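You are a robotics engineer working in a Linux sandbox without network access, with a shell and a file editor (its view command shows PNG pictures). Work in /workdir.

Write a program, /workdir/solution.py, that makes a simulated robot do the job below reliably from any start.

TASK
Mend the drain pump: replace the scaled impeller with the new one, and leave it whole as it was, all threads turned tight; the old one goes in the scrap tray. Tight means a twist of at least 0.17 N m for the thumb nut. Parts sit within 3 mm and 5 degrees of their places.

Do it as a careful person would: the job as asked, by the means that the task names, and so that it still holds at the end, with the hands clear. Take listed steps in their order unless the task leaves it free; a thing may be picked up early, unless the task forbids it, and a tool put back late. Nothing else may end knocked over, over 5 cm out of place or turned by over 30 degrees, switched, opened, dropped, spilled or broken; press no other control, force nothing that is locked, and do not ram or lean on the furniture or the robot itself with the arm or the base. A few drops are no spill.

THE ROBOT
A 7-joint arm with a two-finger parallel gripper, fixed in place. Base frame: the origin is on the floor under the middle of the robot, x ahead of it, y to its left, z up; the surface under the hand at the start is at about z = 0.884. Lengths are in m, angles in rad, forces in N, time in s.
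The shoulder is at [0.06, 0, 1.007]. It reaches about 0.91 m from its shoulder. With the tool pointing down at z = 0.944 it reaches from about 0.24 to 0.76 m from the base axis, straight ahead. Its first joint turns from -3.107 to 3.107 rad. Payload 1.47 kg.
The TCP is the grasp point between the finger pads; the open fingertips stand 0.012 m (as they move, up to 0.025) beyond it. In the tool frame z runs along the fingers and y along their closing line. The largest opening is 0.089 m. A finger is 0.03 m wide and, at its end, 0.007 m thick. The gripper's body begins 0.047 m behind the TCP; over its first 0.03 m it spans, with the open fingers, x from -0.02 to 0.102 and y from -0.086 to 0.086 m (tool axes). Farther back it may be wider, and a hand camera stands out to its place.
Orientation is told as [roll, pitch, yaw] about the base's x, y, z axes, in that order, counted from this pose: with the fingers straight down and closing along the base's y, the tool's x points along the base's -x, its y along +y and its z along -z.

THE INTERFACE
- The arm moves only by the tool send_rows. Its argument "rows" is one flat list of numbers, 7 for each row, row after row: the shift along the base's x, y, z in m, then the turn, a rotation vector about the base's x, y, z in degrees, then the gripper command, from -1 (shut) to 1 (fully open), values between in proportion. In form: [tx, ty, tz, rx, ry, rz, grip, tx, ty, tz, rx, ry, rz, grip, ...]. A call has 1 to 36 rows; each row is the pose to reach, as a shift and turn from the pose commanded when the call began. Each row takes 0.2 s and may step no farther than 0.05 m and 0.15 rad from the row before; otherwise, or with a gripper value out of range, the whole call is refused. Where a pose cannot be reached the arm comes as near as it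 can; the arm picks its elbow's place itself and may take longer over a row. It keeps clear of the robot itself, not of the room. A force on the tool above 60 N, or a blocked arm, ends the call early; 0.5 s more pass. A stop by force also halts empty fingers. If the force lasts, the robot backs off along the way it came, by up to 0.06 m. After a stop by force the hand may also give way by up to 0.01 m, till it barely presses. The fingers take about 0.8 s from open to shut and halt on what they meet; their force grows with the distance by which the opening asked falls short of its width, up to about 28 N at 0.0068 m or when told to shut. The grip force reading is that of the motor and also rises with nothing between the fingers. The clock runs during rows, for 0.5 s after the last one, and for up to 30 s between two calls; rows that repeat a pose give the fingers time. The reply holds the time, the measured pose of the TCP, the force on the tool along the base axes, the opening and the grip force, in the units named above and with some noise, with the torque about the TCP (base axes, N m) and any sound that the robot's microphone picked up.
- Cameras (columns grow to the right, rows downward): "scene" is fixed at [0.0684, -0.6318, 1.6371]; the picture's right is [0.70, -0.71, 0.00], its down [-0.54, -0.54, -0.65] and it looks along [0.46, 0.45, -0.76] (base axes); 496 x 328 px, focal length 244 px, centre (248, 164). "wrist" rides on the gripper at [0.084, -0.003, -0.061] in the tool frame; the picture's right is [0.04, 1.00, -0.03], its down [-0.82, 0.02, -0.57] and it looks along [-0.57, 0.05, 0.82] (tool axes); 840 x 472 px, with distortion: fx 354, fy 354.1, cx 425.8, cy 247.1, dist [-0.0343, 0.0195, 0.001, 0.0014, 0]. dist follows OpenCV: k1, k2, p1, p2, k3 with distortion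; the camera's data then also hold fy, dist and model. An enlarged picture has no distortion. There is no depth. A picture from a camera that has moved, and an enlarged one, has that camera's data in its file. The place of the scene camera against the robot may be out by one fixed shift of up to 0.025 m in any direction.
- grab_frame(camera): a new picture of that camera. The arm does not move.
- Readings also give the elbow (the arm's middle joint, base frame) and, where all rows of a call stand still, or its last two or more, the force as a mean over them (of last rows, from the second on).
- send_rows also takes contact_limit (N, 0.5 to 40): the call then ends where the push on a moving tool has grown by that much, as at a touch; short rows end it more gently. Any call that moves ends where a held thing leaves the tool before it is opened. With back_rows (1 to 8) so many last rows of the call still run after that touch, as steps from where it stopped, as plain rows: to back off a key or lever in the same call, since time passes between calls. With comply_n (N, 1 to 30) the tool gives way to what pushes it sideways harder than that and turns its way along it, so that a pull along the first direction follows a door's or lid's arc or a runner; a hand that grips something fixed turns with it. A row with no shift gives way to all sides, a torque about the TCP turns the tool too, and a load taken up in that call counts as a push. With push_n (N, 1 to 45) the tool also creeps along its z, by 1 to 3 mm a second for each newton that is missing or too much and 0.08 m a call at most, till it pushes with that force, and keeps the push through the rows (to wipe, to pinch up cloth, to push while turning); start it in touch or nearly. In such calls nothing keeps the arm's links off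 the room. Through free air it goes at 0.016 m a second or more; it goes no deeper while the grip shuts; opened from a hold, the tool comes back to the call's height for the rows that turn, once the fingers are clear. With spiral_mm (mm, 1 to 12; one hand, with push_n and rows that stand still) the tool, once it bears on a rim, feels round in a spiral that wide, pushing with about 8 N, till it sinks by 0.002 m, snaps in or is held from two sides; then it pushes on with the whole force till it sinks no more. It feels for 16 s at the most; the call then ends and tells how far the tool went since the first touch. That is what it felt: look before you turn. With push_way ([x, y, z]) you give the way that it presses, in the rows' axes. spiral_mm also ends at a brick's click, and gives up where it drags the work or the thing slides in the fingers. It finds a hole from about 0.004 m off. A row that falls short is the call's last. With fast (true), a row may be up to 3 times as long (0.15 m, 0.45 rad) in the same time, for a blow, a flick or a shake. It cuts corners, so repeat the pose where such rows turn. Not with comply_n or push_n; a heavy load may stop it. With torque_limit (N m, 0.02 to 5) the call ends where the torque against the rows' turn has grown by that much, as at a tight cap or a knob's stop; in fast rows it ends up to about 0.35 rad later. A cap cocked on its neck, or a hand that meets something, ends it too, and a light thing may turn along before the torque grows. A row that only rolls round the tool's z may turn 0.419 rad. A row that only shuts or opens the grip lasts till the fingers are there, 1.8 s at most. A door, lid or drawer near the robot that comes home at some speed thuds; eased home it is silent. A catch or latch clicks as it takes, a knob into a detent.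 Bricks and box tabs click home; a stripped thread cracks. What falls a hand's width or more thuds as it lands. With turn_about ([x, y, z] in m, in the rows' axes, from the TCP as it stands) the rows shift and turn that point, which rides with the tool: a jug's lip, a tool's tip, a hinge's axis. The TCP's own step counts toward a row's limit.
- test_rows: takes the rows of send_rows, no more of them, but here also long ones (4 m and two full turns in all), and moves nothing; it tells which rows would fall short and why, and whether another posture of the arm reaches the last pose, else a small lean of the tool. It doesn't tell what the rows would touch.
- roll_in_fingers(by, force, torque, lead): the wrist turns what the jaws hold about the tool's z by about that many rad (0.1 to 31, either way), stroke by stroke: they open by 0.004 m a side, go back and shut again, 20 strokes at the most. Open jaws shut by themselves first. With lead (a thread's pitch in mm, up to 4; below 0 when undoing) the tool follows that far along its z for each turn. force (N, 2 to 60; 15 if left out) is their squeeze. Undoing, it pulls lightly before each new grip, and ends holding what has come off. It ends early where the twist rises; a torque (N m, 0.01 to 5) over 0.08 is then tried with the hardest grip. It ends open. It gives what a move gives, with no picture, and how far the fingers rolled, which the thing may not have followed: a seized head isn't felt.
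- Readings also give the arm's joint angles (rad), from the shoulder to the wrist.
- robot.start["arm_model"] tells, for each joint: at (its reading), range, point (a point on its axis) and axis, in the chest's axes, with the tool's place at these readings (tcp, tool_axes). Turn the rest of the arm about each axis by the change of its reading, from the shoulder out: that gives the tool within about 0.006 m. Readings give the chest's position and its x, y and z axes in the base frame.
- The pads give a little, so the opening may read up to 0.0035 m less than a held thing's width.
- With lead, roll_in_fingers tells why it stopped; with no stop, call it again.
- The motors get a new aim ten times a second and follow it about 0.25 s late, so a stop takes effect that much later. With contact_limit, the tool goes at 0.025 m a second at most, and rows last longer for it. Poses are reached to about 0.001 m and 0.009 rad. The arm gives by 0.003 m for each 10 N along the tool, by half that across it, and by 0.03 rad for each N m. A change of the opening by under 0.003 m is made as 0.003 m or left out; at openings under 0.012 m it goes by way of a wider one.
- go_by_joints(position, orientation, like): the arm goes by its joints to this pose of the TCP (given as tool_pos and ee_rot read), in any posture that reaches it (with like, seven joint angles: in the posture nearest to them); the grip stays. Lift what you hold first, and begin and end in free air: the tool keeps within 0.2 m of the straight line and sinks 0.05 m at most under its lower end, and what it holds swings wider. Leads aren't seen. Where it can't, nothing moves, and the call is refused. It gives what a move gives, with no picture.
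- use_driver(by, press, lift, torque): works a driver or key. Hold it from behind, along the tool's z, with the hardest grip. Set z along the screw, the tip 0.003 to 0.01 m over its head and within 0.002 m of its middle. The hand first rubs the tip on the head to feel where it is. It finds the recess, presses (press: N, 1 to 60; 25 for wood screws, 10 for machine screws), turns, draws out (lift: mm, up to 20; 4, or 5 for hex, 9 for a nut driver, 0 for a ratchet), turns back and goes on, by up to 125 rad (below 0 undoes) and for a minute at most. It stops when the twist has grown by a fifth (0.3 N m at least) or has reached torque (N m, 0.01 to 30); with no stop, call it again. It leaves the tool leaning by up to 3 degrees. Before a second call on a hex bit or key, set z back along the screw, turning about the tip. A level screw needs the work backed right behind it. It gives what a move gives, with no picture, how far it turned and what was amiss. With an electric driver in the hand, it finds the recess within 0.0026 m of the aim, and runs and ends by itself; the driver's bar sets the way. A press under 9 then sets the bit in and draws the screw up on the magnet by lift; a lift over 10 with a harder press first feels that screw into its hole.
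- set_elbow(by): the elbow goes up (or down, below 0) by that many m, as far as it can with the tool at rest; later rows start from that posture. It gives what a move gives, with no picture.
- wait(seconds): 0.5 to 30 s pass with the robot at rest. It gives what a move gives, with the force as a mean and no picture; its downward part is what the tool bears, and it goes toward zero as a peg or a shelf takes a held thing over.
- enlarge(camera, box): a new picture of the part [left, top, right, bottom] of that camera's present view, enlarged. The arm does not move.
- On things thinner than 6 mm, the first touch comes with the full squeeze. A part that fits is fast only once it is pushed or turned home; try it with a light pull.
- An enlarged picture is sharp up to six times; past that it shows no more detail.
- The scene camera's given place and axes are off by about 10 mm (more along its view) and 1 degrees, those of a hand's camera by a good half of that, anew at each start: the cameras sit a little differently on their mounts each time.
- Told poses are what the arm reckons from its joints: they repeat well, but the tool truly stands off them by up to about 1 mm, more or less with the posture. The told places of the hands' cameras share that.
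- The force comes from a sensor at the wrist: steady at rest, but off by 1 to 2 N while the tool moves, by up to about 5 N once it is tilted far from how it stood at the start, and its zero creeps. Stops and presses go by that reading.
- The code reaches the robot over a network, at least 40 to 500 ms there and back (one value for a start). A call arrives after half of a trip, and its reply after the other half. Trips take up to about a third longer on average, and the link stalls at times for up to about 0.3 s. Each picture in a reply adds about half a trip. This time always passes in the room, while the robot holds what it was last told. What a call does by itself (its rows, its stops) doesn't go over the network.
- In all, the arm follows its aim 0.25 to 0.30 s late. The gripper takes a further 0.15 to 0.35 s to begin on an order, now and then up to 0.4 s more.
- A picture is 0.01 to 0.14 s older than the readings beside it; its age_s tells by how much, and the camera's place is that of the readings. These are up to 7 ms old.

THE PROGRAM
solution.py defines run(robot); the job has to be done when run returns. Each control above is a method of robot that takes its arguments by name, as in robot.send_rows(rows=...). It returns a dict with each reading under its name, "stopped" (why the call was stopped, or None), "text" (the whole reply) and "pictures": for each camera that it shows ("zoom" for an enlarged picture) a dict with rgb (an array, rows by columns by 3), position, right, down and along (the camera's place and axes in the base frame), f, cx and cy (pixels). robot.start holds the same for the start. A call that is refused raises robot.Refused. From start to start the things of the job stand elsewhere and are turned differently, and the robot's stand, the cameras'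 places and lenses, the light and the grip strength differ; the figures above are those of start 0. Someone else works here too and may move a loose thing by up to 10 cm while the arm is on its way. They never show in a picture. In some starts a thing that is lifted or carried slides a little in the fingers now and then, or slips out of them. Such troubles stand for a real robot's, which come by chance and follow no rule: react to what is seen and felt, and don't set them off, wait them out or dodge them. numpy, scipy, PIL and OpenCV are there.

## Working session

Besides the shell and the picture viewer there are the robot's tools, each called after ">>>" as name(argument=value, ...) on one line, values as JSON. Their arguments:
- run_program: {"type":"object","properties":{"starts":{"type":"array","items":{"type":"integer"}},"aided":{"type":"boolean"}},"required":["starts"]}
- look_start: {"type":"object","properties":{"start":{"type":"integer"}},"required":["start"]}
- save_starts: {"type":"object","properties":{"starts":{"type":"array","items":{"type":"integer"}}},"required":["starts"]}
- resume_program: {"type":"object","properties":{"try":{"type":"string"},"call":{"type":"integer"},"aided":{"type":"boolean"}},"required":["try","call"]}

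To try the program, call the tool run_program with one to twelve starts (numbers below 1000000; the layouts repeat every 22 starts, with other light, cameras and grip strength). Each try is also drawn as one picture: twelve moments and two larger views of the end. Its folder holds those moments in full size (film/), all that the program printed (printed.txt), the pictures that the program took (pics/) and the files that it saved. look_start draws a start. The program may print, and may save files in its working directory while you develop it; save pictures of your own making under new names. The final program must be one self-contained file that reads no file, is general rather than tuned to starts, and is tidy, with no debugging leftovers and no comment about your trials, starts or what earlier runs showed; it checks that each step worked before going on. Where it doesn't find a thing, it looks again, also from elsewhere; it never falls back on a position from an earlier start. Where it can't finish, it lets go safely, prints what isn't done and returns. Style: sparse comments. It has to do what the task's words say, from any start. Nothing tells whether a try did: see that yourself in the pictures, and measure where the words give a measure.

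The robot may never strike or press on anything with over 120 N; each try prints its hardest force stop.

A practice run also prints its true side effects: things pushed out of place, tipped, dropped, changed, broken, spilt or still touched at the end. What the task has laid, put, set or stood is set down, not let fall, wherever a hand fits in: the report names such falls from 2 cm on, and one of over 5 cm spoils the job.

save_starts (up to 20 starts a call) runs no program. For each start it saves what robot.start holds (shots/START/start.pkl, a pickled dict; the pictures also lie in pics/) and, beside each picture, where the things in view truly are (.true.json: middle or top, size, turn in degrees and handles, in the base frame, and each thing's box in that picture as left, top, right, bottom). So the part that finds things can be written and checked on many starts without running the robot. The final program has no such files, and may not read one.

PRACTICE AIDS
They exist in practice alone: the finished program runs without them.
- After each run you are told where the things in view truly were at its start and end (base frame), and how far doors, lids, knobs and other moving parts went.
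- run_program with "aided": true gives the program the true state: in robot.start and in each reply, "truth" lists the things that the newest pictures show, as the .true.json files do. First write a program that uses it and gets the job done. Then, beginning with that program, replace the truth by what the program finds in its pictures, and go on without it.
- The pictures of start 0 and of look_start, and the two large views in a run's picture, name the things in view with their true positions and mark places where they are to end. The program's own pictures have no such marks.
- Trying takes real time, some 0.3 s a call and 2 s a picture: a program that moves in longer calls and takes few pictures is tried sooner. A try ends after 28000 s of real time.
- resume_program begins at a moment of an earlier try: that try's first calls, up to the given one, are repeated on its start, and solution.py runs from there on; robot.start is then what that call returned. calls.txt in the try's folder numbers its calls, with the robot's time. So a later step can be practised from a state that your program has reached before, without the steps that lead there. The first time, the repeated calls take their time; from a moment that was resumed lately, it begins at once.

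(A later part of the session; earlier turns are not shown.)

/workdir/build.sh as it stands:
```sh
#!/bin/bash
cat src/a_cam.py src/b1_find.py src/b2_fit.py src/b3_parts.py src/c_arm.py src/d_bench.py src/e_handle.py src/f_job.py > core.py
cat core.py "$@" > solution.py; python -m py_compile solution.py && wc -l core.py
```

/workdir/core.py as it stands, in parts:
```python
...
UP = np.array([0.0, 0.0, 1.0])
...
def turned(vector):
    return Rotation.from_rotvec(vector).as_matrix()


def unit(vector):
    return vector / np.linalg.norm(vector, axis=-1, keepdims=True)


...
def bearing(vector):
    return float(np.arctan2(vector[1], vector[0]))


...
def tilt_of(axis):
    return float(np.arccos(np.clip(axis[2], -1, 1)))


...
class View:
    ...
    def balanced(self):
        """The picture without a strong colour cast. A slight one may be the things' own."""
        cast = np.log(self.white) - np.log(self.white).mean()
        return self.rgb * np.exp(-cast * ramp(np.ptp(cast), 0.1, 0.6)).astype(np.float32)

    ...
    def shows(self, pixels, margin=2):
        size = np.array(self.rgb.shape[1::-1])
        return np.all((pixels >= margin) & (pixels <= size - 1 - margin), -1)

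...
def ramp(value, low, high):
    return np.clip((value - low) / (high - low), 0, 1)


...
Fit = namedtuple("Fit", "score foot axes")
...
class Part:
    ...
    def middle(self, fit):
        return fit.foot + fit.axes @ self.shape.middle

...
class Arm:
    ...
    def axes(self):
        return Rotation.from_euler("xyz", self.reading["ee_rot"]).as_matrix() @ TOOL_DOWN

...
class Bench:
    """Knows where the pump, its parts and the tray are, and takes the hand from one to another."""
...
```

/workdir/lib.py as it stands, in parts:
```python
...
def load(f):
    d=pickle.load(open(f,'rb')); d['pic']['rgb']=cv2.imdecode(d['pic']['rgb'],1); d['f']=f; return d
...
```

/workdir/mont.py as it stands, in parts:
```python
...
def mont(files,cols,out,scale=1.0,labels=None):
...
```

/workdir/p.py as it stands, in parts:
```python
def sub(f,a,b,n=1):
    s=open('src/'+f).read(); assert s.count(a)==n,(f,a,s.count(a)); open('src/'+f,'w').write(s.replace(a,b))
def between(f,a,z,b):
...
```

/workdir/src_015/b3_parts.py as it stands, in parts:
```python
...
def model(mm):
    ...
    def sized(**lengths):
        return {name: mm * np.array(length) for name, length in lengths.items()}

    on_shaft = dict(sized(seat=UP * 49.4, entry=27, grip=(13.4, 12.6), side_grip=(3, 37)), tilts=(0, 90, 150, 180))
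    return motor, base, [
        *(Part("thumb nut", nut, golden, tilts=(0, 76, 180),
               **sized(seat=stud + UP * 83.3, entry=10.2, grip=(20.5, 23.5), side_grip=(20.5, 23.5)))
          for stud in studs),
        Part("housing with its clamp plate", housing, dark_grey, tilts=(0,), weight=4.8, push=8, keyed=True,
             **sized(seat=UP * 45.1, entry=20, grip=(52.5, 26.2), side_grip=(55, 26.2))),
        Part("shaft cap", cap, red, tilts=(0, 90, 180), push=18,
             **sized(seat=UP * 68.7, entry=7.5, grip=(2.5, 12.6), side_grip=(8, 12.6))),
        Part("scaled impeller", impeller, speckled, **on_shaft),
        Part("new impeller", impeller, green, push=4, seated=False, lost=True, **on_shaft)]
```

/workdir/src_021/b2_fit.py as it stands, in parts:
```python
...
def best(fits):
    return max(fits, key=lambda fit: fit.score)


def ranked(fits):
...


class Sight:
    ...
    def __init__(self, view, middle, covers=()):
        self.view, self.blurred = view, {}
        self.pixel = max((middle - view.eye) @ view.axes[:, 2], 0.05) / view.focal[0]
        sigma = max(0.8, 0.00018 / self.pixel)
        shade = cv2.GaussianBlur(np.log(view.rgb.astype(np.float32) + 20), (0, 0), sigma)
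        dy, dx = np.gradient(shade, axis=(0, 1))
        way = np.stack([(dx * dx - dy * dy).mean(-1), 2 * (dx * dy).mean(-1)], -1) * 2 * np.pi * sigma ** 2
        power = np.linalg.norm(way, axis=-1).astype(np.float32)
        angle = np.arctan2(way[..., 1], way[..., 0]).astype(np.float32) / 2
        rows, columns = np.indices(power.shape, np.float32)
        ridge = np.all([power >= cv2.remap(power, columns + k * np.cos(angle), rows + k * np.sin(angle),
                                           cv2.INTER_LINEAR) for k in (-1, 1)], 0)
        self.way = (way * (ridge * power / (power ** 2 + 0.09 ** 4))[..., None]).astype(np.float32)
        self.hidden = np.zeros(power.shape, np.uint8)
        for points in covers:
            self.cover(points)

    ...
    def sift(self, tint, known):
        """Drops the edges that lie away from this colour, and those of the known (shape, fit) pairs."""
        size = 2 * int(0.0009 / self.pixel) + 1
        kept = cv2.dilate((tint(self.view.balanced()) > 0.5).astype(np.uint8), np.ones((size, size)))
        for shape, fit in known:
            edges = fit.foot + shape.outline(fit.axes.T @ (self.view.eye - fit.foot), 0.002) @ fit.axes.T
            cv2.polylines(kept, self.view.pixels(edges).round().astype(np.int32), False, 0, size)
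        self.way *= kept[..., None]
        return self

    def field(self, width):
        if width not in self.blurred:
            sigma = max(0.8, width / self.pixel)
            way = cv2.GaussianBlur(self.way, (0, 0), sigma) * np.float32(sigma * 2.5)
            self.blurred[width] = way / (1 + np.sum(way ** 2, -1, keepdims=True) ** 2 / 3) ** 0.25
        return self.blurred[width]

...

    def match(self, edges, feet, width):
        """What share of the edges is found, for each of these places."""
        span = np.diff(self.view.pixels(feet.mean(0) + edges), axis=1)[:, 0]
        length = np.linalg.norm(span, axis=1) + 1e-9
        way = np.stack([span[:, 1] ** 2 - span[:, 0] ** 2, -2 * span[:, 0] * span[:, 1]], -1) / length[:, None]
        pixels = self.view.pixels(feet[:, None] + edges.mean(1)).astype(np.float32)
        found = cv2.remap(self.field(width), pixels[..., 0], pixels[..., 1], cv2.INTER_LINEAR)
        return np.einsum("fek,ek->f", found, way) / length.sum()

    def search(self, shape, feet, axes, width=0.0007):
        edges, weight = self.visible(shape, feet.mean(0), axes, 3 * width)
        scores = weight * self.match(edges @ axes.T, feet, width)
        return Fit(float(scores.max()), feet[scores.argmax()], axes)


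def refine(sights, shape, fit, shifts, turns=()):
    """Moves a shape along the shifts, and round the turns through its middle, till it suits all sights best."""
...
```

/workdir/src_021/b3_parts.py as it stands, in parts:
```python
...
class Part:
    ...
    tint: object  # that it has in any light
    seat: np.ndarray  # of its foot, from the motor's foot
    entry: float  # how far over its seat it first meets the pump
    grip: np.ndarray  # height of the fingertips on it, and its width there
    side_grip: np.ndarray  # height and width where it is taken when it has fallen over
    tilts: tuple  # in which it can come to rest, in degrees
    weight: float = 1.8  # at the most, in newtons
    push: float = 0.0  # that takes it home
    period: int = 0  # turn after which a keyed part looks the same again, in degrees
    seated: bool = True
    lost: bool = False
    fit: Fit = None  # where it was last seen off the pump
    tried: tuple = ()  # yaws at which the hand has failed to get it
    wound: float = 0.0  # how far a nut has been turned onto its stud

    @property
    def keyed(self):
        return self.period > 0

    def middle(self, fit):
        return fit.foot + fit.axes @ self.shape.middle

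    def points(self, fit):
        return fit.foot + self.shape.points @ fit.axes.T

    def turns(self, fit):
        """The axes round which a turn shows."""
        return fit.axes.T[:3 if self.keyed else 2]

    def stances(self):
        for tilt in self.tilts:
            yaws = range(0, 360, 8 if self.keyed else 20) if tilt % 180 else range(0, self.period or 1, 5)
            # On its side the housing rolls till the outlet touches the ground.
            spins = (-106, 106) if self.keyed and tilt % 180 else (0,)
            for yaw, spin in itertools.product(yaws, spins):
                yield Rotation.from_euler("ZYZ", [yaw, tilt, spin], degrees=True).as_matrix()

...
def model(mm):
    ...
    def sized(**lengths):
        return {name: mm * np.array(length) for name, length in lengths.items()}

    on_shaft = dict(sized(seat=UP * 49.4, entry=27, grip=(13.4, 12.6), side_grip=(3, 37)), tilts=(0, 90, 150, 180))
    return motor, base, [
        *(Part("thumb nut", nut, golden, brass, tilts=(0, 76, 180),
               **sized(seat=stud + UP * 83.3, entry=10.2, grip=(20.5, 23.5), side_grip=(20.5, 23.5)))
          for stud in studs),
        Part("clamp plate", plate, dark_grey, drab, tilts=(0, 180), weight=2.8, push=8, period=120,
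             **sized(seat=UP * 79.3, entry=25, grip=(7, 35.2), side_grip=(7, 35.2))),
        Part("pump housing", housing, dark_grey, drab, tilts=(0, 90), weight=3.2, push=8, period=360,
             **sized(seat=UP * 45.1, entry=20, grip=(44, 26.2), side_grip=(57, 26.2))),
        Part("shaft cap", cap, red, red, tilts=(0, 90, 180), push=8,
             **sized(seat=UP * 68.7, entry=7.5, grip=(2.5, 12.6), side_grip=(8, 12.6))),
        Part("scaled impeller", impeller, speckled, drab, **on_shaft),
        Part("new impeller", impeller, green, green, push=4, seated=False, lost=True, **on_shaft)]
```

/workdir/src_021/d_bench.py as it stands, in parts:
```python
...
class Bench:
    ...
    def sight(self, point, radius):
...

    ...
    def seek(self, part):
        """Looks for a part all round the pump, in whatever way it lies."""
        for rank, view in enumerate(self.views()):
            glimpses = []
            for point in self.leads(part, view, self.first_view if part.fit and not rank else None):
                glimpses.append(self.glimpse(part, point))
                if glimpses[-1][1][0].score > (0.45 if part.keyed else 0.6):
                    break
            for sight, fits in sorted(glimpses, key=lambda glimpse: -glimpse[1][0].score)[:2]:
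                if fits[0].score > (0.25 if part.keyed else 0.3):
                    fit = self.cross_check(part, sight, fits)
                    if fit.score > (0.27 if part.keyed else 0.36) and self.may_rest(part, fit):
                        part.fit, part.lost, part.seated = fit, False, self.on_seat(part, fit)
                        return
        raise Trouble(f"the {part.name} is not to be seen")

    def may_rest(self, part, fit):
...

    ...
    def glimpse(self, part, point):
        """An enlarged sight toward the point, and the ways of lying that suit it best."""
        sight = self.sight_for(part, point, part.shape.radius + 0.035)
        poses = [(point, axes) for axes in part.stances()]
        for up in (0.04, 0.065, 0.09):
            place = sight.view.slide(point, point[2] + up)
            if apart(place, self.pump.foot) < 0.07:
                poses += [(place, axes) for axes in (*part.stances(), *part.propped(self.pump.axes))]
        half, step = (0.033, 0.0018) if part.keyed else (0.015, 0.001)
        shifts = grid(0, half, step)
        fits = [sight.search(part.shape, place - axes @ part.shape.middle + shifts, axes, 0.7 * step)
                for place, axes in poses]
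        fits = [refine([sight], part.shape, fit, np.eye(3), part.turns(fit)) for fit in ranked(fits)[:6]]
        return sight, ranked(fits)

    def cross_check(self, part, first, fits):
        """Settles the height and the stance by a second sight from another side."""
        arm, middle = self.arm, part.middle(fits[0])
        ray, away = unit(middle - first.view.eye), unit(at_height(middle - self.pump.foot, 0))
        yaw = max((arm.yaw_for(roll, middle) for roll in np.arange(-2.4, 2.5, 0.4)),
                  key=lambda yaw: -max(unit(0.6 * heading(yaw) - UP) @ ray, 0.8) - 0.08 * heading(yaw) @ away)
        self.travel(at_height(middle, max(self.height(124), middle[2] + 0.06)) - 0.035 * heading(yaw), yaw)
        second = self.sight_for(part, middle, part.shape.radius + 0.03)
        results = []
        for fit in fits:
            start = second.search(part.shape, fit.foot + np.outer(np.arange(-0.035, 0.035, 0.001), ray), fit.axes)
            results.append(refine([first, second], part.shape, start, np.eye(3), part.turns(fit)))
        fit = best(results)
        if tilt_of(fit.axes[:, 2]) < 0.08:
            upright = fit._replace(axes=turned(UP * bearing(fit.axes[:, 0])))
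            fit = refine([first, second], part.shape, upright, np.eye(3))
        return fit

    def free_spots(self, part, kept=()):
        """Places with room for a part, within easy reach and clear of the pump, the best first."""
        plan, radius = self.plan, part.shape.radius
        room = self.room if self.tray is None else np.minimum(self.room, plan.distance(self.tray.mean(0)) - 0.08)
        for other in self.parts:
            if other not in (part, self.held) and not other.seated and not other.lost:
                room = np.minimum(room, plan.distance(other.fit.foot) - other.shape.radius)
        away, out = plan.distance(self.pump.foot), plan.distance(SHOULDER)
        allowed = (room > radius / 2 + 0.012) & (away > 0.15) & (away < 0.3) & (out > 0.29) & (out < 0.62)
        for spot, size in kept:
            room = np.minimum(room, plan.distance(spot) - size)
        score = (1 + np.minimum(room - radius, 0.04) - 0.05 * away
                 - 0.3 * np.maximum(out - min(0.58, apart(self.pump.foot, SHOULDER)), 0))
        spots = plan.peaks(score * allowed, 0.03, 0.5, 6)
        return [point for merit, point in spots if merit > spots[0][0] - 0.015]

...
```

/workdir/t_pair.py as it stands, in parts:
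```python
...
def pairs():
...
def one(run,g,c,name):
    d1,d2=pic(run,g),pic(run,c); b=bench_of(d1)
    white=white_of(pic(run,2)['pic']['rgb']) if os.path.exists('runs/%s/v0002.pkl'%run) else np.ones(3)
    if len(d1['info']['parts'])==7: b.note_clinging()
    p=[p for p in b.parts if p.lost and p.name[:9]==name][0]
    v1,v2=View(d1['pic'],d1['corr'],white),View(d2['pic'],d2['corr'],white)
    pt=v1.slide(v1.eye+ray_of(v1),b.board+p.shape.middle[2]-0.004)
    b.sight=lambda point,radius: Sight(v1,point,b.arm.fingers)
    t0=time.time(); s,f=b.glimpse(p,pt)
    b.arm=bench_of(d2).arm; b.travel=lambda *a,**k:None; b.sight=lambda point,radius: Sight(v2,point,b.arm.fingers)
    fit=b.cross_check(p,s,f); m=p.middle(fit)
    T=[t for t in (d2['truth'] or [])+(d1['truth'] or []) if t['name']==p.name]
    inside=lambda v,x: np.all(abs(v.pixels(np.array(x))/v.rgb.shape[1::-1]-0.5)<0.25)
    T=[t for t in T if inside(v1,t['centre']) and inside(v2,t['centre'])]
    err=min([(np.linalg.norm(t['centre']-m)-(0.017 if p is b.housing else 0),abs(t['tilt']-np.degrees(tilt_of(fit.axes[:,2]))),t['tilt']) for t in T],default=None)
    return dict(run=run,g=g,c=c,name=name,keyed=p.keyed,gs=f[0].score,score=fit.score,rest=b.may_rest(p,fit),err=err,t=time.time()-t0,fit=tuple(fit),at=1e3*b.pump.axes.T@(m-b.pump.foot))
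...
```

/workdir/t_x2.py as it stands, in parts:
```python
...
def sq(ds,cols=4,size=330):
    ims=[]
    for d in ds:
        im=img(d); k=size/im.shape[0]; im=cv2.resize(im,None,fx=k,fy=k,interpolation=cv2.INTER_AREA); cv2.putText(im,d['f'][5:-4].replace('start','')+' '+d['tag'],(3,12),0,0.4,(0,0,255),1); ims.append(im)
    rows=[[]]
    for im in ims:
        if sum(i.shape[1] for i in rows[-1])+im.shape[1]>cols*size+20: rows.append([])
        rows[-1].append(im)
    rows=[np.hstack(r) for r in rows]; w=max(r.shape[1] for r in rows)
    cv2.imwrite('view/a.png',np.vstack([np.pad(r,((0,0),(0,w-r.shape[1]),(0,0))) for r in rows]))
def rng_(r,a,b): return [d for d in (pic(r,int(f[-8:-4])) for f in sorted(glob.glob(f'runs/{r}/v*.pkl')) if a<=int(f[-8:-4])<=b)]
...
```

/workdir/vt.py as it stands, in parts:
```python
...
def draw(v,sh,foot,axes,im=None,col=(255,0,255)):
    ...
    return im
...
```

```bash
cd /workdir && mv r_new.pkl r_old3.pkl && python - <<'EOF'
from p import *
sub('b2_fit.py','''        """Drops the edges that lie away from this colour, and those of the known (shape, fit) pairs."""
        size = 2 * int(0.0009 / self.pixel) + 1
        kept = cv2.dilate((tint(self.view.balanced()) > 0.5).astype(np.uint8), np.ones((size, size)))
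''','''        """Drops fine stripes, the edges that lie away from this colour, and those of the known (shape, fit) pairs."""
        size, sigma = 2 * int(0.0009 / self.pixel) + 1, 0.002 / self.pixel
        self.tinted = (tint(self.view.balanced()) > 0.5).astype(np.uint8)
        kept = cv2.dilate(self.tinted, np.ones((size, size)))
        kept[np.linalg.norm(cv2.GaussianBlur(self.way, (0, 0), sigma), axis=-1) * sigma > 1] = 0
''')
sub('b2_fit.py','''        self.view, self.blurred = view, {}
''','''        self.view, self.blurred, self.tinted = view, {}, None
''')
sub('b2_fit.py','''    def field(self, width):
''','''    def tinted_share(self, points):
        pixels = self.view.pixels(0.7 * points + 0.3 * points.mean(0))
        return self.tinted[tuple(pixels[self.view.shows(pixels)].astype(int).T[::-1])].sum() / len(points)

    def field(self, width):
''')
sub('b3_parts.py','''    def stances(self):
''','''    def distinct(self, fits):
        """The best fit of each way of lying, the best first."""
        kept, axis = [], 0 if self.keyed else 2
        for fit in ranked(fits):
            if all(fit.axes[:, axis] @ other.axes[:, axis] < 0.7 for other in kept):
                kept.append(fit)
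        return kept

    def stances(self):
''')
sub('d_bench.py','''        fits = [refine([sight], part.shape, fit, np.eye(3), part.turns(fit)) for fit in ranked(fits)[:6]]
        return sight, ranked(fits)
''','''        fits = ranked(fits)[:4] + part.distinct(fits)[1:4]
        return sight, ranked(refine([sight], part.shape, fit, np.eye(3), part.turns(fit)) for fit in fits)
''')
between('d_bench.py','''        results = []
        for fit in fits:
''','''    def free_spots''','''        aside = unit(np.cross(ray, middle - second.view.eye))
        across = np.outer(np.arange(-3, 4) / 1000, aside)
        shifts = np.concatenate([across + ray * farther for farther in np.arange(-0.035, 0.035, 0.001)])
        results = []
        for fit in fits:
            fit = second.search(part.shape, fit.foot + shifts, fit.axes)
            fit = refine([second], part.shape, fit, [ray, aside], part.turns(fit))
            if tilt_of(fit.axes[:, 2]) < 0.08:
                upright = fit._replace(axes=turned(UP * bearing(fit.axes[:, 0])))
                fit = refine([second], part.shape, upright, [ray, aside])
            check = first.search(part.shape, fit.foot + across, fit.axes)
            check = refine([first], part.shape, check, [aside, np.cross(ray, aside)])
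            tinted = ramp(max(sight.tinted_share(part.points(fit)) for sight in (first, second)), 0.2, 0.5)
            results.append(fit._replace(score=tinted * (fit.score + check.score) / 2))
        return best(results)

''')
EOF
./build.sh; cat > t_cmp.py <<'EOF'
import pickle,sys,numpy as np
def cls(r):
    acc=r['score']>(0.27 if r['keyed'] else 0.36) and r['rest']
    good=r['err'] is not None and r['err'][0]<0.0045 and r['err'][1]<15
    return ('hit' if good else 'WRONG') if acc else ('miss' if r['err'] is not None else 'none')
R=[{(r['run'],r['c']):r for r in pickle.load(open(f,'rb'))} for f in sys.argv[1:3]]
K=[k for k in R[0] if k in R[1]]
for x in R:
    print({c:sum(cls(x[k])==c for k in K) for c in ('hit','WRONG','miss','none')},'t %.1f'%np.mean([x[k]['t'] for k in K]),'err %.2f %.1f'%tuple(np.mean([(1e3*abs(x[k]['err'][0]),x[k]['err'][1]) for k in K if cls(x[k])=='hit'],0)))
    for n in sorted({x[k]['name'] for k in K}):
        h=[x[k]['score'] for k in K if x[k]['name']==n and cls(x[k])=='hit']
        print('   ',n,len(h),np.percentile(h or [0],[0,10,50]).round(2),'wrong',sorted(round(float(x[k]['score']),2) for k in K if x[k]['name']==n and cls(x[k])=='WRONG'))
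def s(r): return '%s %.2f %s'%(cls(r),r['score'],r['err'] and 'd%d a%d t%d'%(1e3*r['err'][0],*r['err'][1:]))
if len(sys.argv)>3:
  for k in K:
    if cls(R[1][k]) in sys.argv[3]: print(k[0].replace('start',''),R[1][k]['g'],k[1],R[0][k]['name'][:6],s(R[0][k]),'->',s(R[1][k]),R[1][k]['at'].astype(int))
EOF
timeout 570 python t_pair.py core r_new.pkl 3 0; python t_cmp.py r_old3.pkl r_new.pkl WRONG,miss
```

```text
1762 core.py
325 109 322.0477542877197
{'hit': 32, 'WRONG': 14, 'miss': 41, 'none': 22} t 3.5 err 1.20 0.3
    clamp pla 0 [0. 0. 0.] wrong [0.32, 0.35, 0.37, 0.38, 0.41, 0.47, 0.5, 0.51]
    new impel 7 [0.63 0.63 0.71] wrong []
    pump hous 6 [0.34 0.34 0.38] wrong [0.29]
    scaled im 1 [0.42 0.42 0.42] wrong [0.41, 0.56, 0.62]
    shaft cap 3 [0.55 0.58 0.72] wrong [0.42]
    thumb nut 15 [0.39 0.39 0.53] wrong [0.51]
{'hit': 38, 'WRONG': 9, 'miss': 36, 'none': 26} t 3.0 err 1.24 0.4
    clamp pla 0 [0. 0. 0.] wrong [0.29, 0.29, 0.44, 0.45, 0.47, 0.47, 0.47]
    new impel 9 [0.46 0.46 0.5 ] wrong []
    pump hous 6 [0.34 0.35 0.44] wrong []
    scaled im 1 [0.46 0.46 0.46] wrong [0.44, 0.47]
    shaft cap 3 [0.46 0.51 0.74] wrong []
    thumb nut 19 [0.36 0.4  0.51] wrong []
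016_53 243 245 clamp  WRONG 0.50 d8 a0 t0 -> WRONG 0.47 d8 a0 t0 [-199  -93    0]
016_55 150 152 thumb  miss 0.19 d156 a56 t0 -> miss 0.03 d164 a67 t0 [-50   5 120]
016_56 168 173 thumb  miss 0.24 d45 a90 t0 -> miss 0.14 d46 a75 t0 [ -9 -71  74]
016_56 210 215 thumb  miss 0.24 d45 a90 t0 -> miss 0.14 d46 a74 t0 [ -9 -71  74]
016_56 232 234 thumb  miss 0.27 d1 a0 t0 -> miss 0.34 d0 a0 t0 [ -72 -131   13]
016_56 319 321 thumb  miss 0.25 d1 a0 t0 -> miss 0.36 d0 a0 t0 [ -73 -131   13]
016_57 130 132 thumb  miss 0.02 d15 a90 t0 -> miss 0.02 d13 a50 t0 [-204  -78   -4]
016_57 139 144 thumb  miss 0.20 d27 a42 t0 -> miss 0.09 d35 a68 t0 [-21 -55  71]
016_57 159 161 thumb  miss 0.08 d5 a90 t0 -> miss 0.09 d5 a95 t0 [-217  -81    3]
016_57 169 174 thumb  miss 0.26 d30 a42 t0 -> miss 0.12 d49 a158 t0 [ -6 -69  68]
016_57 189 191 thumb  miss 0.26 d28 a97 t0 -> miss 0.09 d38 a97 t0 [-31 -43  63]
016_57 201 208 thumb  miss 0.15 d74 a137 t0 -> miss 0.23 d47 a122 t0 [ 10 -64  78]
016_57 222 224 thumb  miss 0.15 d108 a124 t0 -> miss 0.09 d113 a124 t0 [-41  43  17]
016_57 236 241 thumb  miss 0.26 d30 a42 t0 -> miss 0.16 d51 a37 t0 [ -8 -72  67]
016_57 256 258 thumb  miss 0.26 d28 a97 t0 -> miss 0.13 d36 a81 t0 [-31 -38  64]
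016_57 268 276 thumb  miss 0.14 d44 a122 t0 -> miss 0.22 d50 a122 t0 [ 12 -63  73]
016_57 292 294 thumb  miss 0.27 d41 a50 t0 -> miss 0.12 d32 a50 t0 [-199  -93   32]
016_57 322 324 thumb  miss 0.14 d2 a0 t0 -> miss 0.16 d1 a0 t0 [-20 -32  98]
016_57 329 334 thumb  hit 0.39 d0 a0 t35 -> miss 0.35 d0 a1 t35 [-15  25 104]
016_57 356 360 thumb  miss 0.11 d6 a83 t0 -> miss 0.18 d33 a50 t0 [-197  -74   33]
016_57 366 372 thumb  miss 0.08 d37 a11 t0 -> miss 0.09 d114 a124 t0 [-41  43  16]
016_57 403 405 thumb  miss 0.19 d7 a82 t0 -> miss 0.11 d36 a81 t0 [-31 -38  64]
016_57 414 421 thumb  miss 0.15 d71 a137 t0 -> miss 0.24 d52 a122 t0 [ 13 -64  72]
016_57 436 438 thumb  miss 0.07 d35 a91 t0 -> miss 0.06 d29 a61 t0 [-191  -84   25]
016_57 447 452 thumb  miss 0.21 d63 a114 t0 -> miss 0.21 d29 a51 t0 [  9 -41  97]
016_57 468 471 thumb  miss 0.10 d4 a0 t0 -> miss 0.14 d3 a0 t0 [-21 -33 100]
016_57 476 481 thumb  hit 0.39 d0 a0 t35 -> miss 0.35 d1 a1 t35 [-15  25 104]
016_57 502 504 thumb  miss 0.11 d6 a82 t0 -> miss 0.12 d31 a50 t0 [-196  -81   31]
016_57 510 516 thumb  miss 0.07 d52 a123 t0 -> miss 0.19 d18 a46 t0 [-20 -45 111]
016_57 528 533 thumb  miss 0.24 d31 a42 t0 -> miss 0.12 d38 a78 t0 [-13 -62  74]
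016_57 547 549 thumb  miss 0.19 d7 a82 t0 -> miss 0.13 d64 a97 t0 [-33 -50  38]
016_57 559 566 thumb  miss 0.15 d56 a129 t0 -> miss 0.22 d60 a50 t0 [ 32 -19  69]
016_57 581 583 thumb  miss 0.10 d31 a49 t0 -> miss 0.11 d33 a50 t0 [-199  -98   31]
016_57 598 600 thumb  miss 0.06 d4 a88 t0 -> miss 0.04 d6 a173 t0 [-215  -82   10]
016_57 608 613 thumb  miss 0.13 d1 a0 t0 -> miss 0.15 d2 a0 t0 [-20 -32 100]
016_59 263 270 clamp  WRONG 0.41 d8 a0 t0 -> WRONG 0.47 d8 a0 t0 [-86  87   8]
016_60 97 100 thumb  miss 0.08 d23 a88 t0 -> miss 0.06 d4 a92 t0 [-22  32  97]
021_109 292 300 clamp  WRONG 0.32 d8 a0 t0 -> WRONG 0.29 d8 a0 t0 [ 0  0 85]
021_124 257 259 clamp  WRONG 0.37 None -> WRONG 0.29 None [-97  34  58]
021_124 523 525 clamp  WRONG 0.51 d7 a0 t0 -> WRONG 0.45 d7 a0 t0 [-151  193   -1]
021_125 500 502 clamp  WRONG 0.47 d7 a0 t0 -> WRONG 0.44 d7 a0 t0 [-192  192    0]
021_127 747 750 scaled WRONG 0.62 None -> WRONG 0.44 None [ 62 -15   5]
021_127 846 851 scaled WRONG 0.56 None -> WRONG 0.47 None [78 14 32]
021_131 480 482 clamp  WRONG 0.38 d8 a0 t0 -> WRONG 0.47 d8 a0 t0 [-204  209    1]
021_132 215 220 thumb  miss 0.21 d4 a0 t0 -> miss 0.08 d5 a18 t0 [-38 145   8]
```

```bash
cd /workdir && cat r_old.txt; cat > t_one.py <<'EOF'
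import sys; A=sys.argv[1:]; sys.argv=['x','core']
from t_pair import *
import core
log=[]
_r=core.refine
def rf(sights,shape,fit,*a):
    o=_r(sights,shape,fit,*a); log.append((sights[0],shape,o,len(np.reshape(a[0],(-1,3))),len(a))); return o
core.refine=rf
ims=[]
for a in A:
    r,c=a.split(':'); P=[p for p in pairs() if p[0]==r.replace('_','_start') and p[2]==int(c)][0]; log.clear()
    o=one(*P); fit=Fit(*o['fit']); s1=log[0][0]; s2=[l[0] for l in log if l[0] is not s1][0]; sh=log[0][1]
    i=[k for k,l in enumerate(log) if l[2].foot is fit.foot][0]
    print(a,'%.2f glimpse %.2f near %.2f far %.2f'%(o['score'],o['gs'],log[i][2].score,log[i+1][2].score),[round(s.tinted_share(fit.foot+sh.points@fit.axes.T),2) for s in (s1,s2)],o['err'] and np.round(o['err'],3))
    for s,f in ((s1,log[i+1][2]),(s2,fit)):
        im=s.view.rgb[...,::-1].copy(); im[np.linalg.norm(s.way,axis=-1)>0.3]=(0,255,255)
        im=draw(s.view,sh,f.foot,f.axes,im); p=s.view.pixels(f.foot+f.axes@sh.middle); h=int((sh.radius+0.015)/s.pixel)
        im=cv2.getRectSubPix(im,(2*h,2*h),tuple(float(x) for x in p))
        ims.append(cv2.resize(cv2.rotate(im,cv2.ROTATE_180),(280,280),interpolation=cv2.INTER_AREA))
mont(ims,4,'view/a.png',1)
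EOF
python t_one.py 021_127:26 021_132:417 016_56:321 021_127:750 021_127:851 021_132:559
```

```text
021_127:26 0.52 glimpse 0.52 near 0.53 far 0.52 [np.float64(1.0), np.float64(1.0)] [0.002 0.    0.   ]
021_132:417 0.61 glimpse 0.83 near 0.54 far 0.68 [np.float64(0.85), np.float64(1.0)] [0.001 0.    0.   ]
016_56:321 0.36 glimpse 0.29 near 0.42 far 0.30 [np.float64(0.95), np.float64(0.92)] [0.001 0.    0.   ]
021_127:750 0.44 glimpse 0.59 near 0.29 far 0.58 [np.float64(1.0), np.float64(0.98)] None
021_127:851 0.47 glimpse 0.58 near 0.37 far 0.56 [np.float64(1.0), np.float64(1.0)] None
021_132:559 0.42 glimpse 0.49 near 0.41 far 0.43 [np.float64(1.0), np.float64(1.0)] [0.001 0.    0.   ]
```

View /workdir/view/a.png

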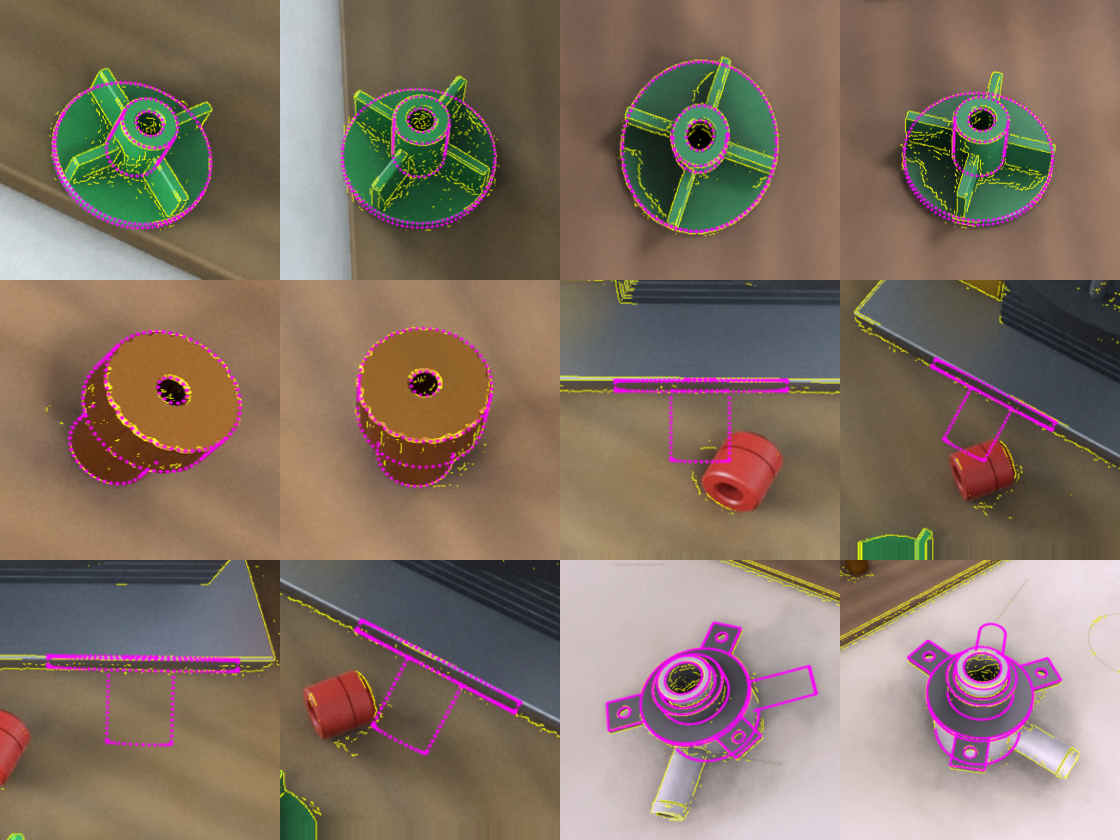

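```bash
cd /workdir && cat r_old.txt; python - <<'EOF'
from p import *
sub('b2_fit.py','''        """Drops fine stripes, the edges that lie away from this colour, and those of the known (shape, fit) pairs."""
        size, sigma = 2 * int(0.0009 / self.pixel) + 1, 0.002 / self.pixel
''','''        """Drops the edges that lie away from this colour, and those of the known (shape, fit) pairs."""
        size = 2 * int(0.0009 / self.pixel) + 1
''')
sub('b2_fit.py','''        kept[np.linalg.norm(cv2.GaussianBlur(self.way, (0, 0), sigma), axis=-1) * sigma > 1] = 0
''','')
between('b2_fit.py','''    def match(self''','''    def search(''','''    def match(self, edges, feet, width):
        """What share of the edges is found, for each of these places. Finds in one direction alone count nothing."""
        span = np.diff(self.view.pixels(feet.mean(0) + edges), axis=1)[:, 0]
        length = np.linalg.norm(span, axis=1) + 1e-9
        way = np.stack([span[:, 1] ** 2 - span[:, 0] ** 2, -2 * span[:, 0] * span[:, 1]], -1) / length[:, None] ** 2
        pixels = self.view.pixels(feet[:, None] + edges.mean(1)).astype(np.float32)
        found = cv2.remap(self.field(width), pixels[..., 0], pixels[..., 1], cv2.INTER_LINEAR)

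        def spread(lengths):
            total, one_sided = np.maximum(lengths.sum(-1), 0), np.linalg.norm(lengths @ way, axis=-1)
            return np.sqrt(np.maximum(total ** 2 - one_sided ** 2, 0))

        return spread(np.einsum("fek,ek->fe", found, way) * length) / (spread(length) + 1e-9)

''')
sub('b3_parts.py','''    period: int = 0  # turn after which a keyed part looks the same again, in degrees
''','''    keyed: bool = False  # whether it has to be turned like the motor
''')
sub('b3_parts.py','''    @property
    def keyed(self):
        return self.period > 0

''','')
sub('b3_parts.py','''            yaws = range(0, 360, 8 if self.keyed else 20) if tilt % 180 else range(0, self.period or 1, 5)
''','''            yaws = range(0, 360, 6 if self.keyed else 20 if tilt % 180 else 360)
''')
sub('b3_parts.py','period=120','keyed=True'); sub('b3_parts.py','period=360','keyed=True')
sub('d_bench.py','''        return best(results)

    def free_spots''','''        earlier = part.fit.axes[:, 0] if part.keyed else np.zeros(3)
        return max(results, key=lambda fit: fit.score + 0.04 * fit.axes[:, 0] @ earlier)

    def free_spots''')
EOF
./build.sh; sed -i "s/(0.017 if p is b.housing else 0)/(0.017 if p is b.housing else 0.007 if p is b.plate else 0)/" t_pair.py
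sed -i "s/good=r\['err'\] is not None and r\['err'\]\[0\]<0.0045/good=r['err'] is not None and r['err'][0]<(0.0095 if r['name'][0]=='c' else 0.0045)/; s/'miss' if r\['err'\] is not None else/'miss' if r['err'] is not None and r['err'][0]<0.012 else/; s/else 0.36/else 0.3/" t_cmp.py
timeout 570 python t_pair.py core r_new.pkl 3 0; python t_cmp.py r_old3.pkl r_new.pkl WRONG,miss
```

```text
1763 core.py
325 109 450.8916919231415
{'hit': 39, 'WRONG': 9, 'miss': 15, 'none': 46} t 3.5 err 2.29 0.2
    clamp pla 6 [0.32 0.35 0.44] wrong [0.35, 0.37]
    new impel 7 [0.63 0.63 0.71] wrong []
    pump hous 6 [0.34 0.34 0.38] wrong [0.29]
    scaled im 1 [0.42 0.42 0.42] wrong [0.41, 0.56, 0.62]
    shaft cap 3 [0.55 0.58 0.72] wrong [0.32, 0.42]
    thumb nut 16 [0.31 0.39 0.53] wrong [0.51]
{'hit': 46, 'WRONG': 2, 'miss': 6, 'none': 55} t 4.1 err 1.20 0.3
    clamp pla 6 [0.32 0.4  0.49] wrong []
    new impel 9 [0.62 0.67 0.71] wrong []
    pump hous 5 [0.35 0.35 0.41] wrong []
    scaled im 1 [0.52 0.52 0.52] wrong []
    shaft cap 3 [0.51 0.56 0.74] wrong [0.43, 0.44]
    thumb nut 22 [0.3  0.32 0.51] wrong []
016_53 343 352 shaft  WRONG 0.42 None -> WRONG 0.43 None [-28   8  53]
016_53 381 390 shaft  WRONG 0.32 None -> WRONG 0.44 None [-28   8  53]
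016_55 150 152 thumb  none 0.19 d156 a56 t0 -> miss 0.06 d4 a89 t0 [-112 -104   12]
016_57 236 241 thumb  none 0.26 d30 a42 t0 -> miss 0.11 d1 a0 t0 [-20 -32  98]
016_57 322 324 thumb  miss 0.14 d2 a0 t0 -> miss 0.08 d3 a5 t0 [-17 -29  96]
016_57 502 504 thumb  miss 0.11 d6 a82 t0 -> miss 0.04 d7 a0 t0 [-216  -88    0]
016_57 510 516 thumb  none 0.07 d52 a123 t0 -> miss 0.07 d3 a8 t0 [-18 -35  97]
021_132 215 220 thumb  miss 0.21 d4 a0 t0 -> miss 0.10 d6 a12 t0 [-38 146   7]
```

```bash
cd /workdir; cat r_old.txt; python - <<'EOF'
import pickle,numpy as np
A={(r['run'],r['c']):r for r in pickle.load(open('r_old3.pkl','rb'))}
for r in pickle.load(open('r_new.pkl','rb')):
    if r['name'][0]=='p':
        a=A[r['run'],r['c']]; y=lambda r:int(np.degrees(np.arctan2(r['fit'][2][1,0],r['fit'][2][0,0])))
        print(r['run'],r['c'],'%.2f y%d -> %.2f y%d'%(a['score'],y(a),r['score'],y(r)),r['rest'],r['err'] and np.round(r['err'],3))
EOF
python t_one.py 016_53:352 016_55:152 016_57:324 021_132:220 021_132:559 016_57:504
```

```text
325 325 1072.441025018692
016_start52 293 0.08 y-40 -> 0.04 y-39 True None
016_start52 322 0.08 y-171 -> 0.07 y48 False None
016_start52 357 0.29 y-58 -> 0.10 y-52 True None
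016_start52 419 0.21 y121 -> 0.17 y-60 True None
016_start52 481 0.23 y-58 -> 0.12 y-60 True None
016_start56 418 0.21 y42 -> 0.22 y48 False None
016_start56 461 0.13 y-66 -> 0.06 y-157 False None
016_start56 510 0.17 y-54 -> 0.15 y124 True None
016_start56 556 0.19 y-132 -> 0.19 y-141 False None
016_start56 589 0.16 y-150 -> 0.10 y93 True None
016_start56 611 0.19 y-50 -> 0.16 y-136 True None
016_start56 825 0.19 y-51 -> 0.13 y-54 True None
016_start56 855 0.48 y63 -> 0.21 y63 True [1.600e-02 4.224e+00 9.000e+01]
021_start109 469 0.50 y-68 -> 0.50 y-68 True [0. 0. 0.]
021_start126 388 0.38 y-18 -> 0.36 y-17 True [0.002 0.    0.   ]
021_start130 399 0.37 y-19 -> 0.41 y-19 True [0.003 0.    0.   ]
021_start132 331 0.23 y144 -> 0.19 y78 True None
021_start132 343 0.34 y-37 -> 0.35 y-37 True [0.002 0.    0.   ]
021_start132 541 0.34 y-23 -> 0.50 y-23 True [0.002 0.    0.   ]
016_53:352 0.43 glimpse 0.34 near 0.53 far 0.33 [np.float64(0.5), np.float64(0.95)] None
016_55:152 0.06 glimpse 0.06 near 0.04 far 0.08 [np.float64(1.0), np.float64(0.97)] [ 0.004 89.904  0.   ]
016_57:324 0.08 glimpse 0.21 near 0.05 far 0.12 [np.float64(1.0), np.float64(1.0)] [0.004 5.143 0.   ]
021_132:220 0.10 glimpse 0.41 near 0.03 far 0.17 [np.float64(0.95), np.float64(0.99)] [ 0.006 12.597  0.   ]
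021_132:559 0.42 glimpse 0.49 near 0.41 far 0.43 [np.float64(1.0), np.float64(1.0)] [0.001 0.    0.   ]
016_57:504 0.04 glimpse 0.07 near 0.04 far 0.04 [np.float64(1.0), np.float64(0.7)] [0.008 0.    0.   ]
```

View /workdir/view/a.png

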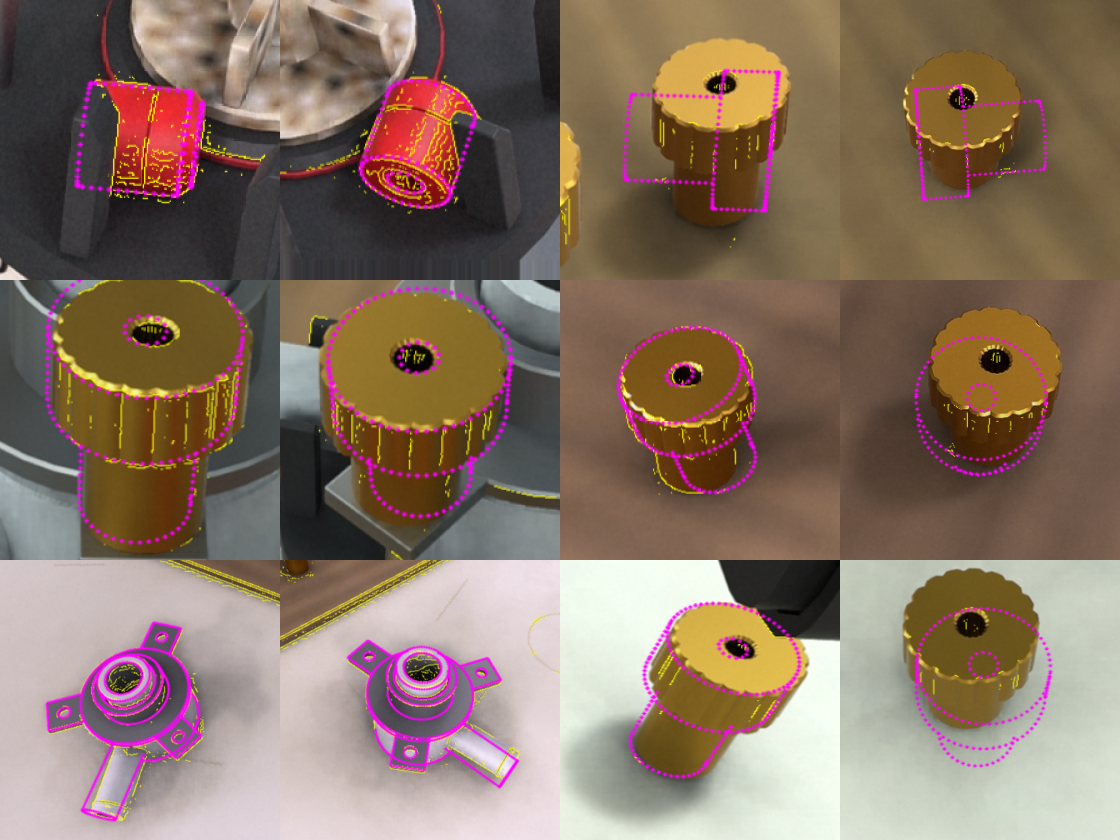

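```bash
cd /workdir && cp core.py core_new.py && (python t_pair.py core_new r_n1.pkl 3 1 > r_n1.txt 2>&1; python t_pair.py core_new r_n2.pkl 3 2 > r_n2.txt 2>&1 ) > /dev/null 2>&1 &
cd /workdir && sleep 1; python t_one.py 016_56:855 021_126:388 021_130:399 021_132:343; grep -n "=CROSS pump" runs/016_start56/log.txt | tail -5 | cut -c1-140
```

```text
016_56:855 0.21 glimpse 0.32 near 0.26 far 0.16 [np.float64(1.0), np.float64(1.0)] [ 0.016  4.224 90.   ]
021_126:388 0.36 glimpse 0.43 near 0.33 far 0.39 [np.float64(1.0), np.float64(1.0)] [0.002 0.    0.   ]
021_130:399 0.41 glimpse 0.49 near 0.36 far 0.46 [np.float64(1.0), np.float64(1.0)] [0.003 0.    0.   ]
021_132:343 0.35 glimpse 0.40 near 0.33 far 0.37 [np.float64(1.0), np.float64(1.0)] [0.002 0.    0.   ]
917:=CROSS pump hous 0.29 [515.7 -394.5 941.6] y179.8 t4.7 at [-7 1 80] true d[-13 12 -6] t13
1187:=CROSS pump hous 0.26 [761.1 -485.2 931.0] y126.0 t88.8 at [228 82 41] true d[-367 236 -30] t90
1204:=CROSS pump hous 0.25 [620.1 -616.5 937.6] y148.2 t82.4 at [221 -53 51] true d[-265 327 -39] t90
1235:=CROSS pump hous 0.26 [591.8 -404.9 1014.4] y127.3 t87.3 at [53 18 125] true d[-198 157 -114] t90
1238:=CROSS pump hous 0.48 [404.9 -263.9 908.2] y63.4 t89.7 at [-202 5 18] true d[-8 -15 -6] t90
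```

View /workdir/view/a.png

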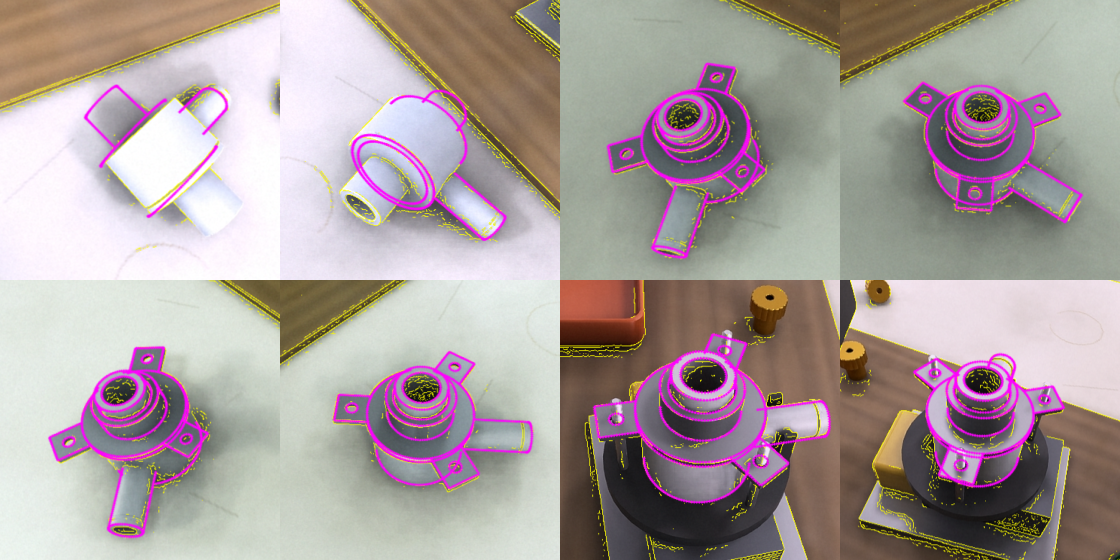

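```bash
cd /workdir && python - <<'EOF'
from p import *
sub('b3_parts.py','''        kept, axis = [], 0 if self.keyed else 2
        for fit in ranked(fits):
            if all(fit.axes[:, axis] @ other.axes[:, axis] < 0.7 for other in kept):
''','''        kept, telling = [], [0, 2] if self.keyed else [2]
        for fit in ranked(fits):
            if all(np.diag(fit.axes.T @ other.axes)[telling].min() < 0.7 for other in kept):
''')
sub('d_bench.py','''                if fits[0].score > (0.25 if part.keyed else 0.3):
                    fit = self.cross_check(part, sight, fits)
                    if fit.score > (0.27 if part.keyed else 0.36) and self.may_rest(part, fit):
''','''                if fits[0].score > 0.24:
                    fit = self.cross_check(part, sight, fits)
                    if fit.score > (0.27 if part.keyed else 0.3) and self.may_rest(part, fit):
''')
EOF
./build.sh; python t_one.py 016_56:855; cat r_n1.txt r_n2.txt
```

```text
1763 core.py
016_56:855 0.21 glimpse 0.32 near 0.26 far 0.16 [np.float64(1.0), np.float64(1.0)] [ 0.016  4.224 90.   ]
325 108 430.82130241394043
```

```bash
cd /workdir && cat > t_two.py <<'EOF'
import sys; A=sys.argv[1:]; sys.argv=['x','core']
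from t_pair import *
import core
_d=core.Part.distinct
def f(x): return '%.2f z%d/%d x%d'%(x.score,np.degrees(bearing(x.axes[:,2])),np.degrees(tilt_of(x.axes[:,2])),np.degrees(bearing(x.axes[:,0])))
def dd(s,fits):
    o=_d(s,fits); print('top',[f(x) for x in ranked(fits)[:5]]); print('distinct',[f(x) for x in o[:10]]); return o
core.Part.distinct=dd
_g=core.Bench.glimpse
def g(s,p,pt):
    o=_g(s,p,pt); print('refined',[f(x) for x in o[1]], 'offset', (p.middle(o[1][0])-pt).round(3)); return o
core.Bench.glimpse=g
for a in A:
    r,c=a.split(':'); P=[p for p in pairs() if p[0]==r.replace('_','_start') and p[2]==int(c)][0]
    o=one(*P); print(f(Fit(*o['fit'])))
    print('old',[f(Fit(*x['fit'])) for x in pickle.load(open('r_old.pkl','rb')) if x['run']==P[0] and x['c']==P[2]])
EOF
python t_two.py 016_56:855; python t_cmp.py r_old.pkl r_n1.pkl WRONG
```

```text
top ['0.35 z150/89 x59', '0.32 z156/89 x65', '0.31 z-30/90 x59', '0.29 z150/90 x-120', '0.28 z-23/90 x66']
distinct ['0.35 z150/89 x59', '0.31 z-30/90 x59', '0.29 z150/90 x-120', '0.21 z-30/89 x-120', '0.17 z0/0 x53', '0.16 z-120/89 x149', '0.15 z0/0 x-30', '0.15 z-120/90 x-30', '0.14 z0/0 x180', '0.13 z0/0 x-126']
refined ['0.32 z153/89 x63', '0.31 z152/89 x62', '0.29 z153/89 x-116', '0.29 z153/89 x-116', '0.23 z-27/93 x60', '0.23 z-27/93 x60', '0.20 z-29/89 x-120'] offset [0.012 0.024 0.001]
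0.21 z-25/94 x63
old ['0.48 z153/89 x63']
{'hit': 40, 'WRONG': 5, 'miss': 13, 'none': 50} t 3.3 err 2.08 0.4
    clamp pla 6 [0.3  0.35 0.45] wrong []
    new impel 10 [0.45 0.53 0.62] wrong []
    pump hous 2 [0.33 0.33 0.35] wrong []
    scaled im 0 [0. 0. 0.] wrong [0.31, 0.44, 0.63]
    shaft cap 5 [0.56 0.63 0.73] wrong [0.33]
    thumb nut 17 [0.3  0.37 0.55] wrong [0.34]
{'hit': 42, 'WRONG': 3, 'miss': 14, 'none': 49} t 4.0 err 1.10 0.7
    clamp pla 6 [0.3  0.36 0.48] wrong []
    new impel 12 [0.62 0.64 0.71] wrong []
    pump hous 2 [0.35 0.36 0.39] wrong []
    scaled im 1 [0.58 0.58 0.58] wrong []
    shaft cap 5 [0.7  0.72 0.77] wrong [0.33, 0.34, 0.41]
    thumb nut 16 [0.38 0.39 0.54] wrong []
016_53 325 332 shaft  WRONG 0.33 None -> WRONG 0.34 None [-28   9  53]
016_53 363 370 shaft  none 0.26 None -> WRONG 0.41 None [-27   7  50]
016_53 417 424 shaft  none 0.29 None -> WRONG 0.33 None [-29   9  53]
```

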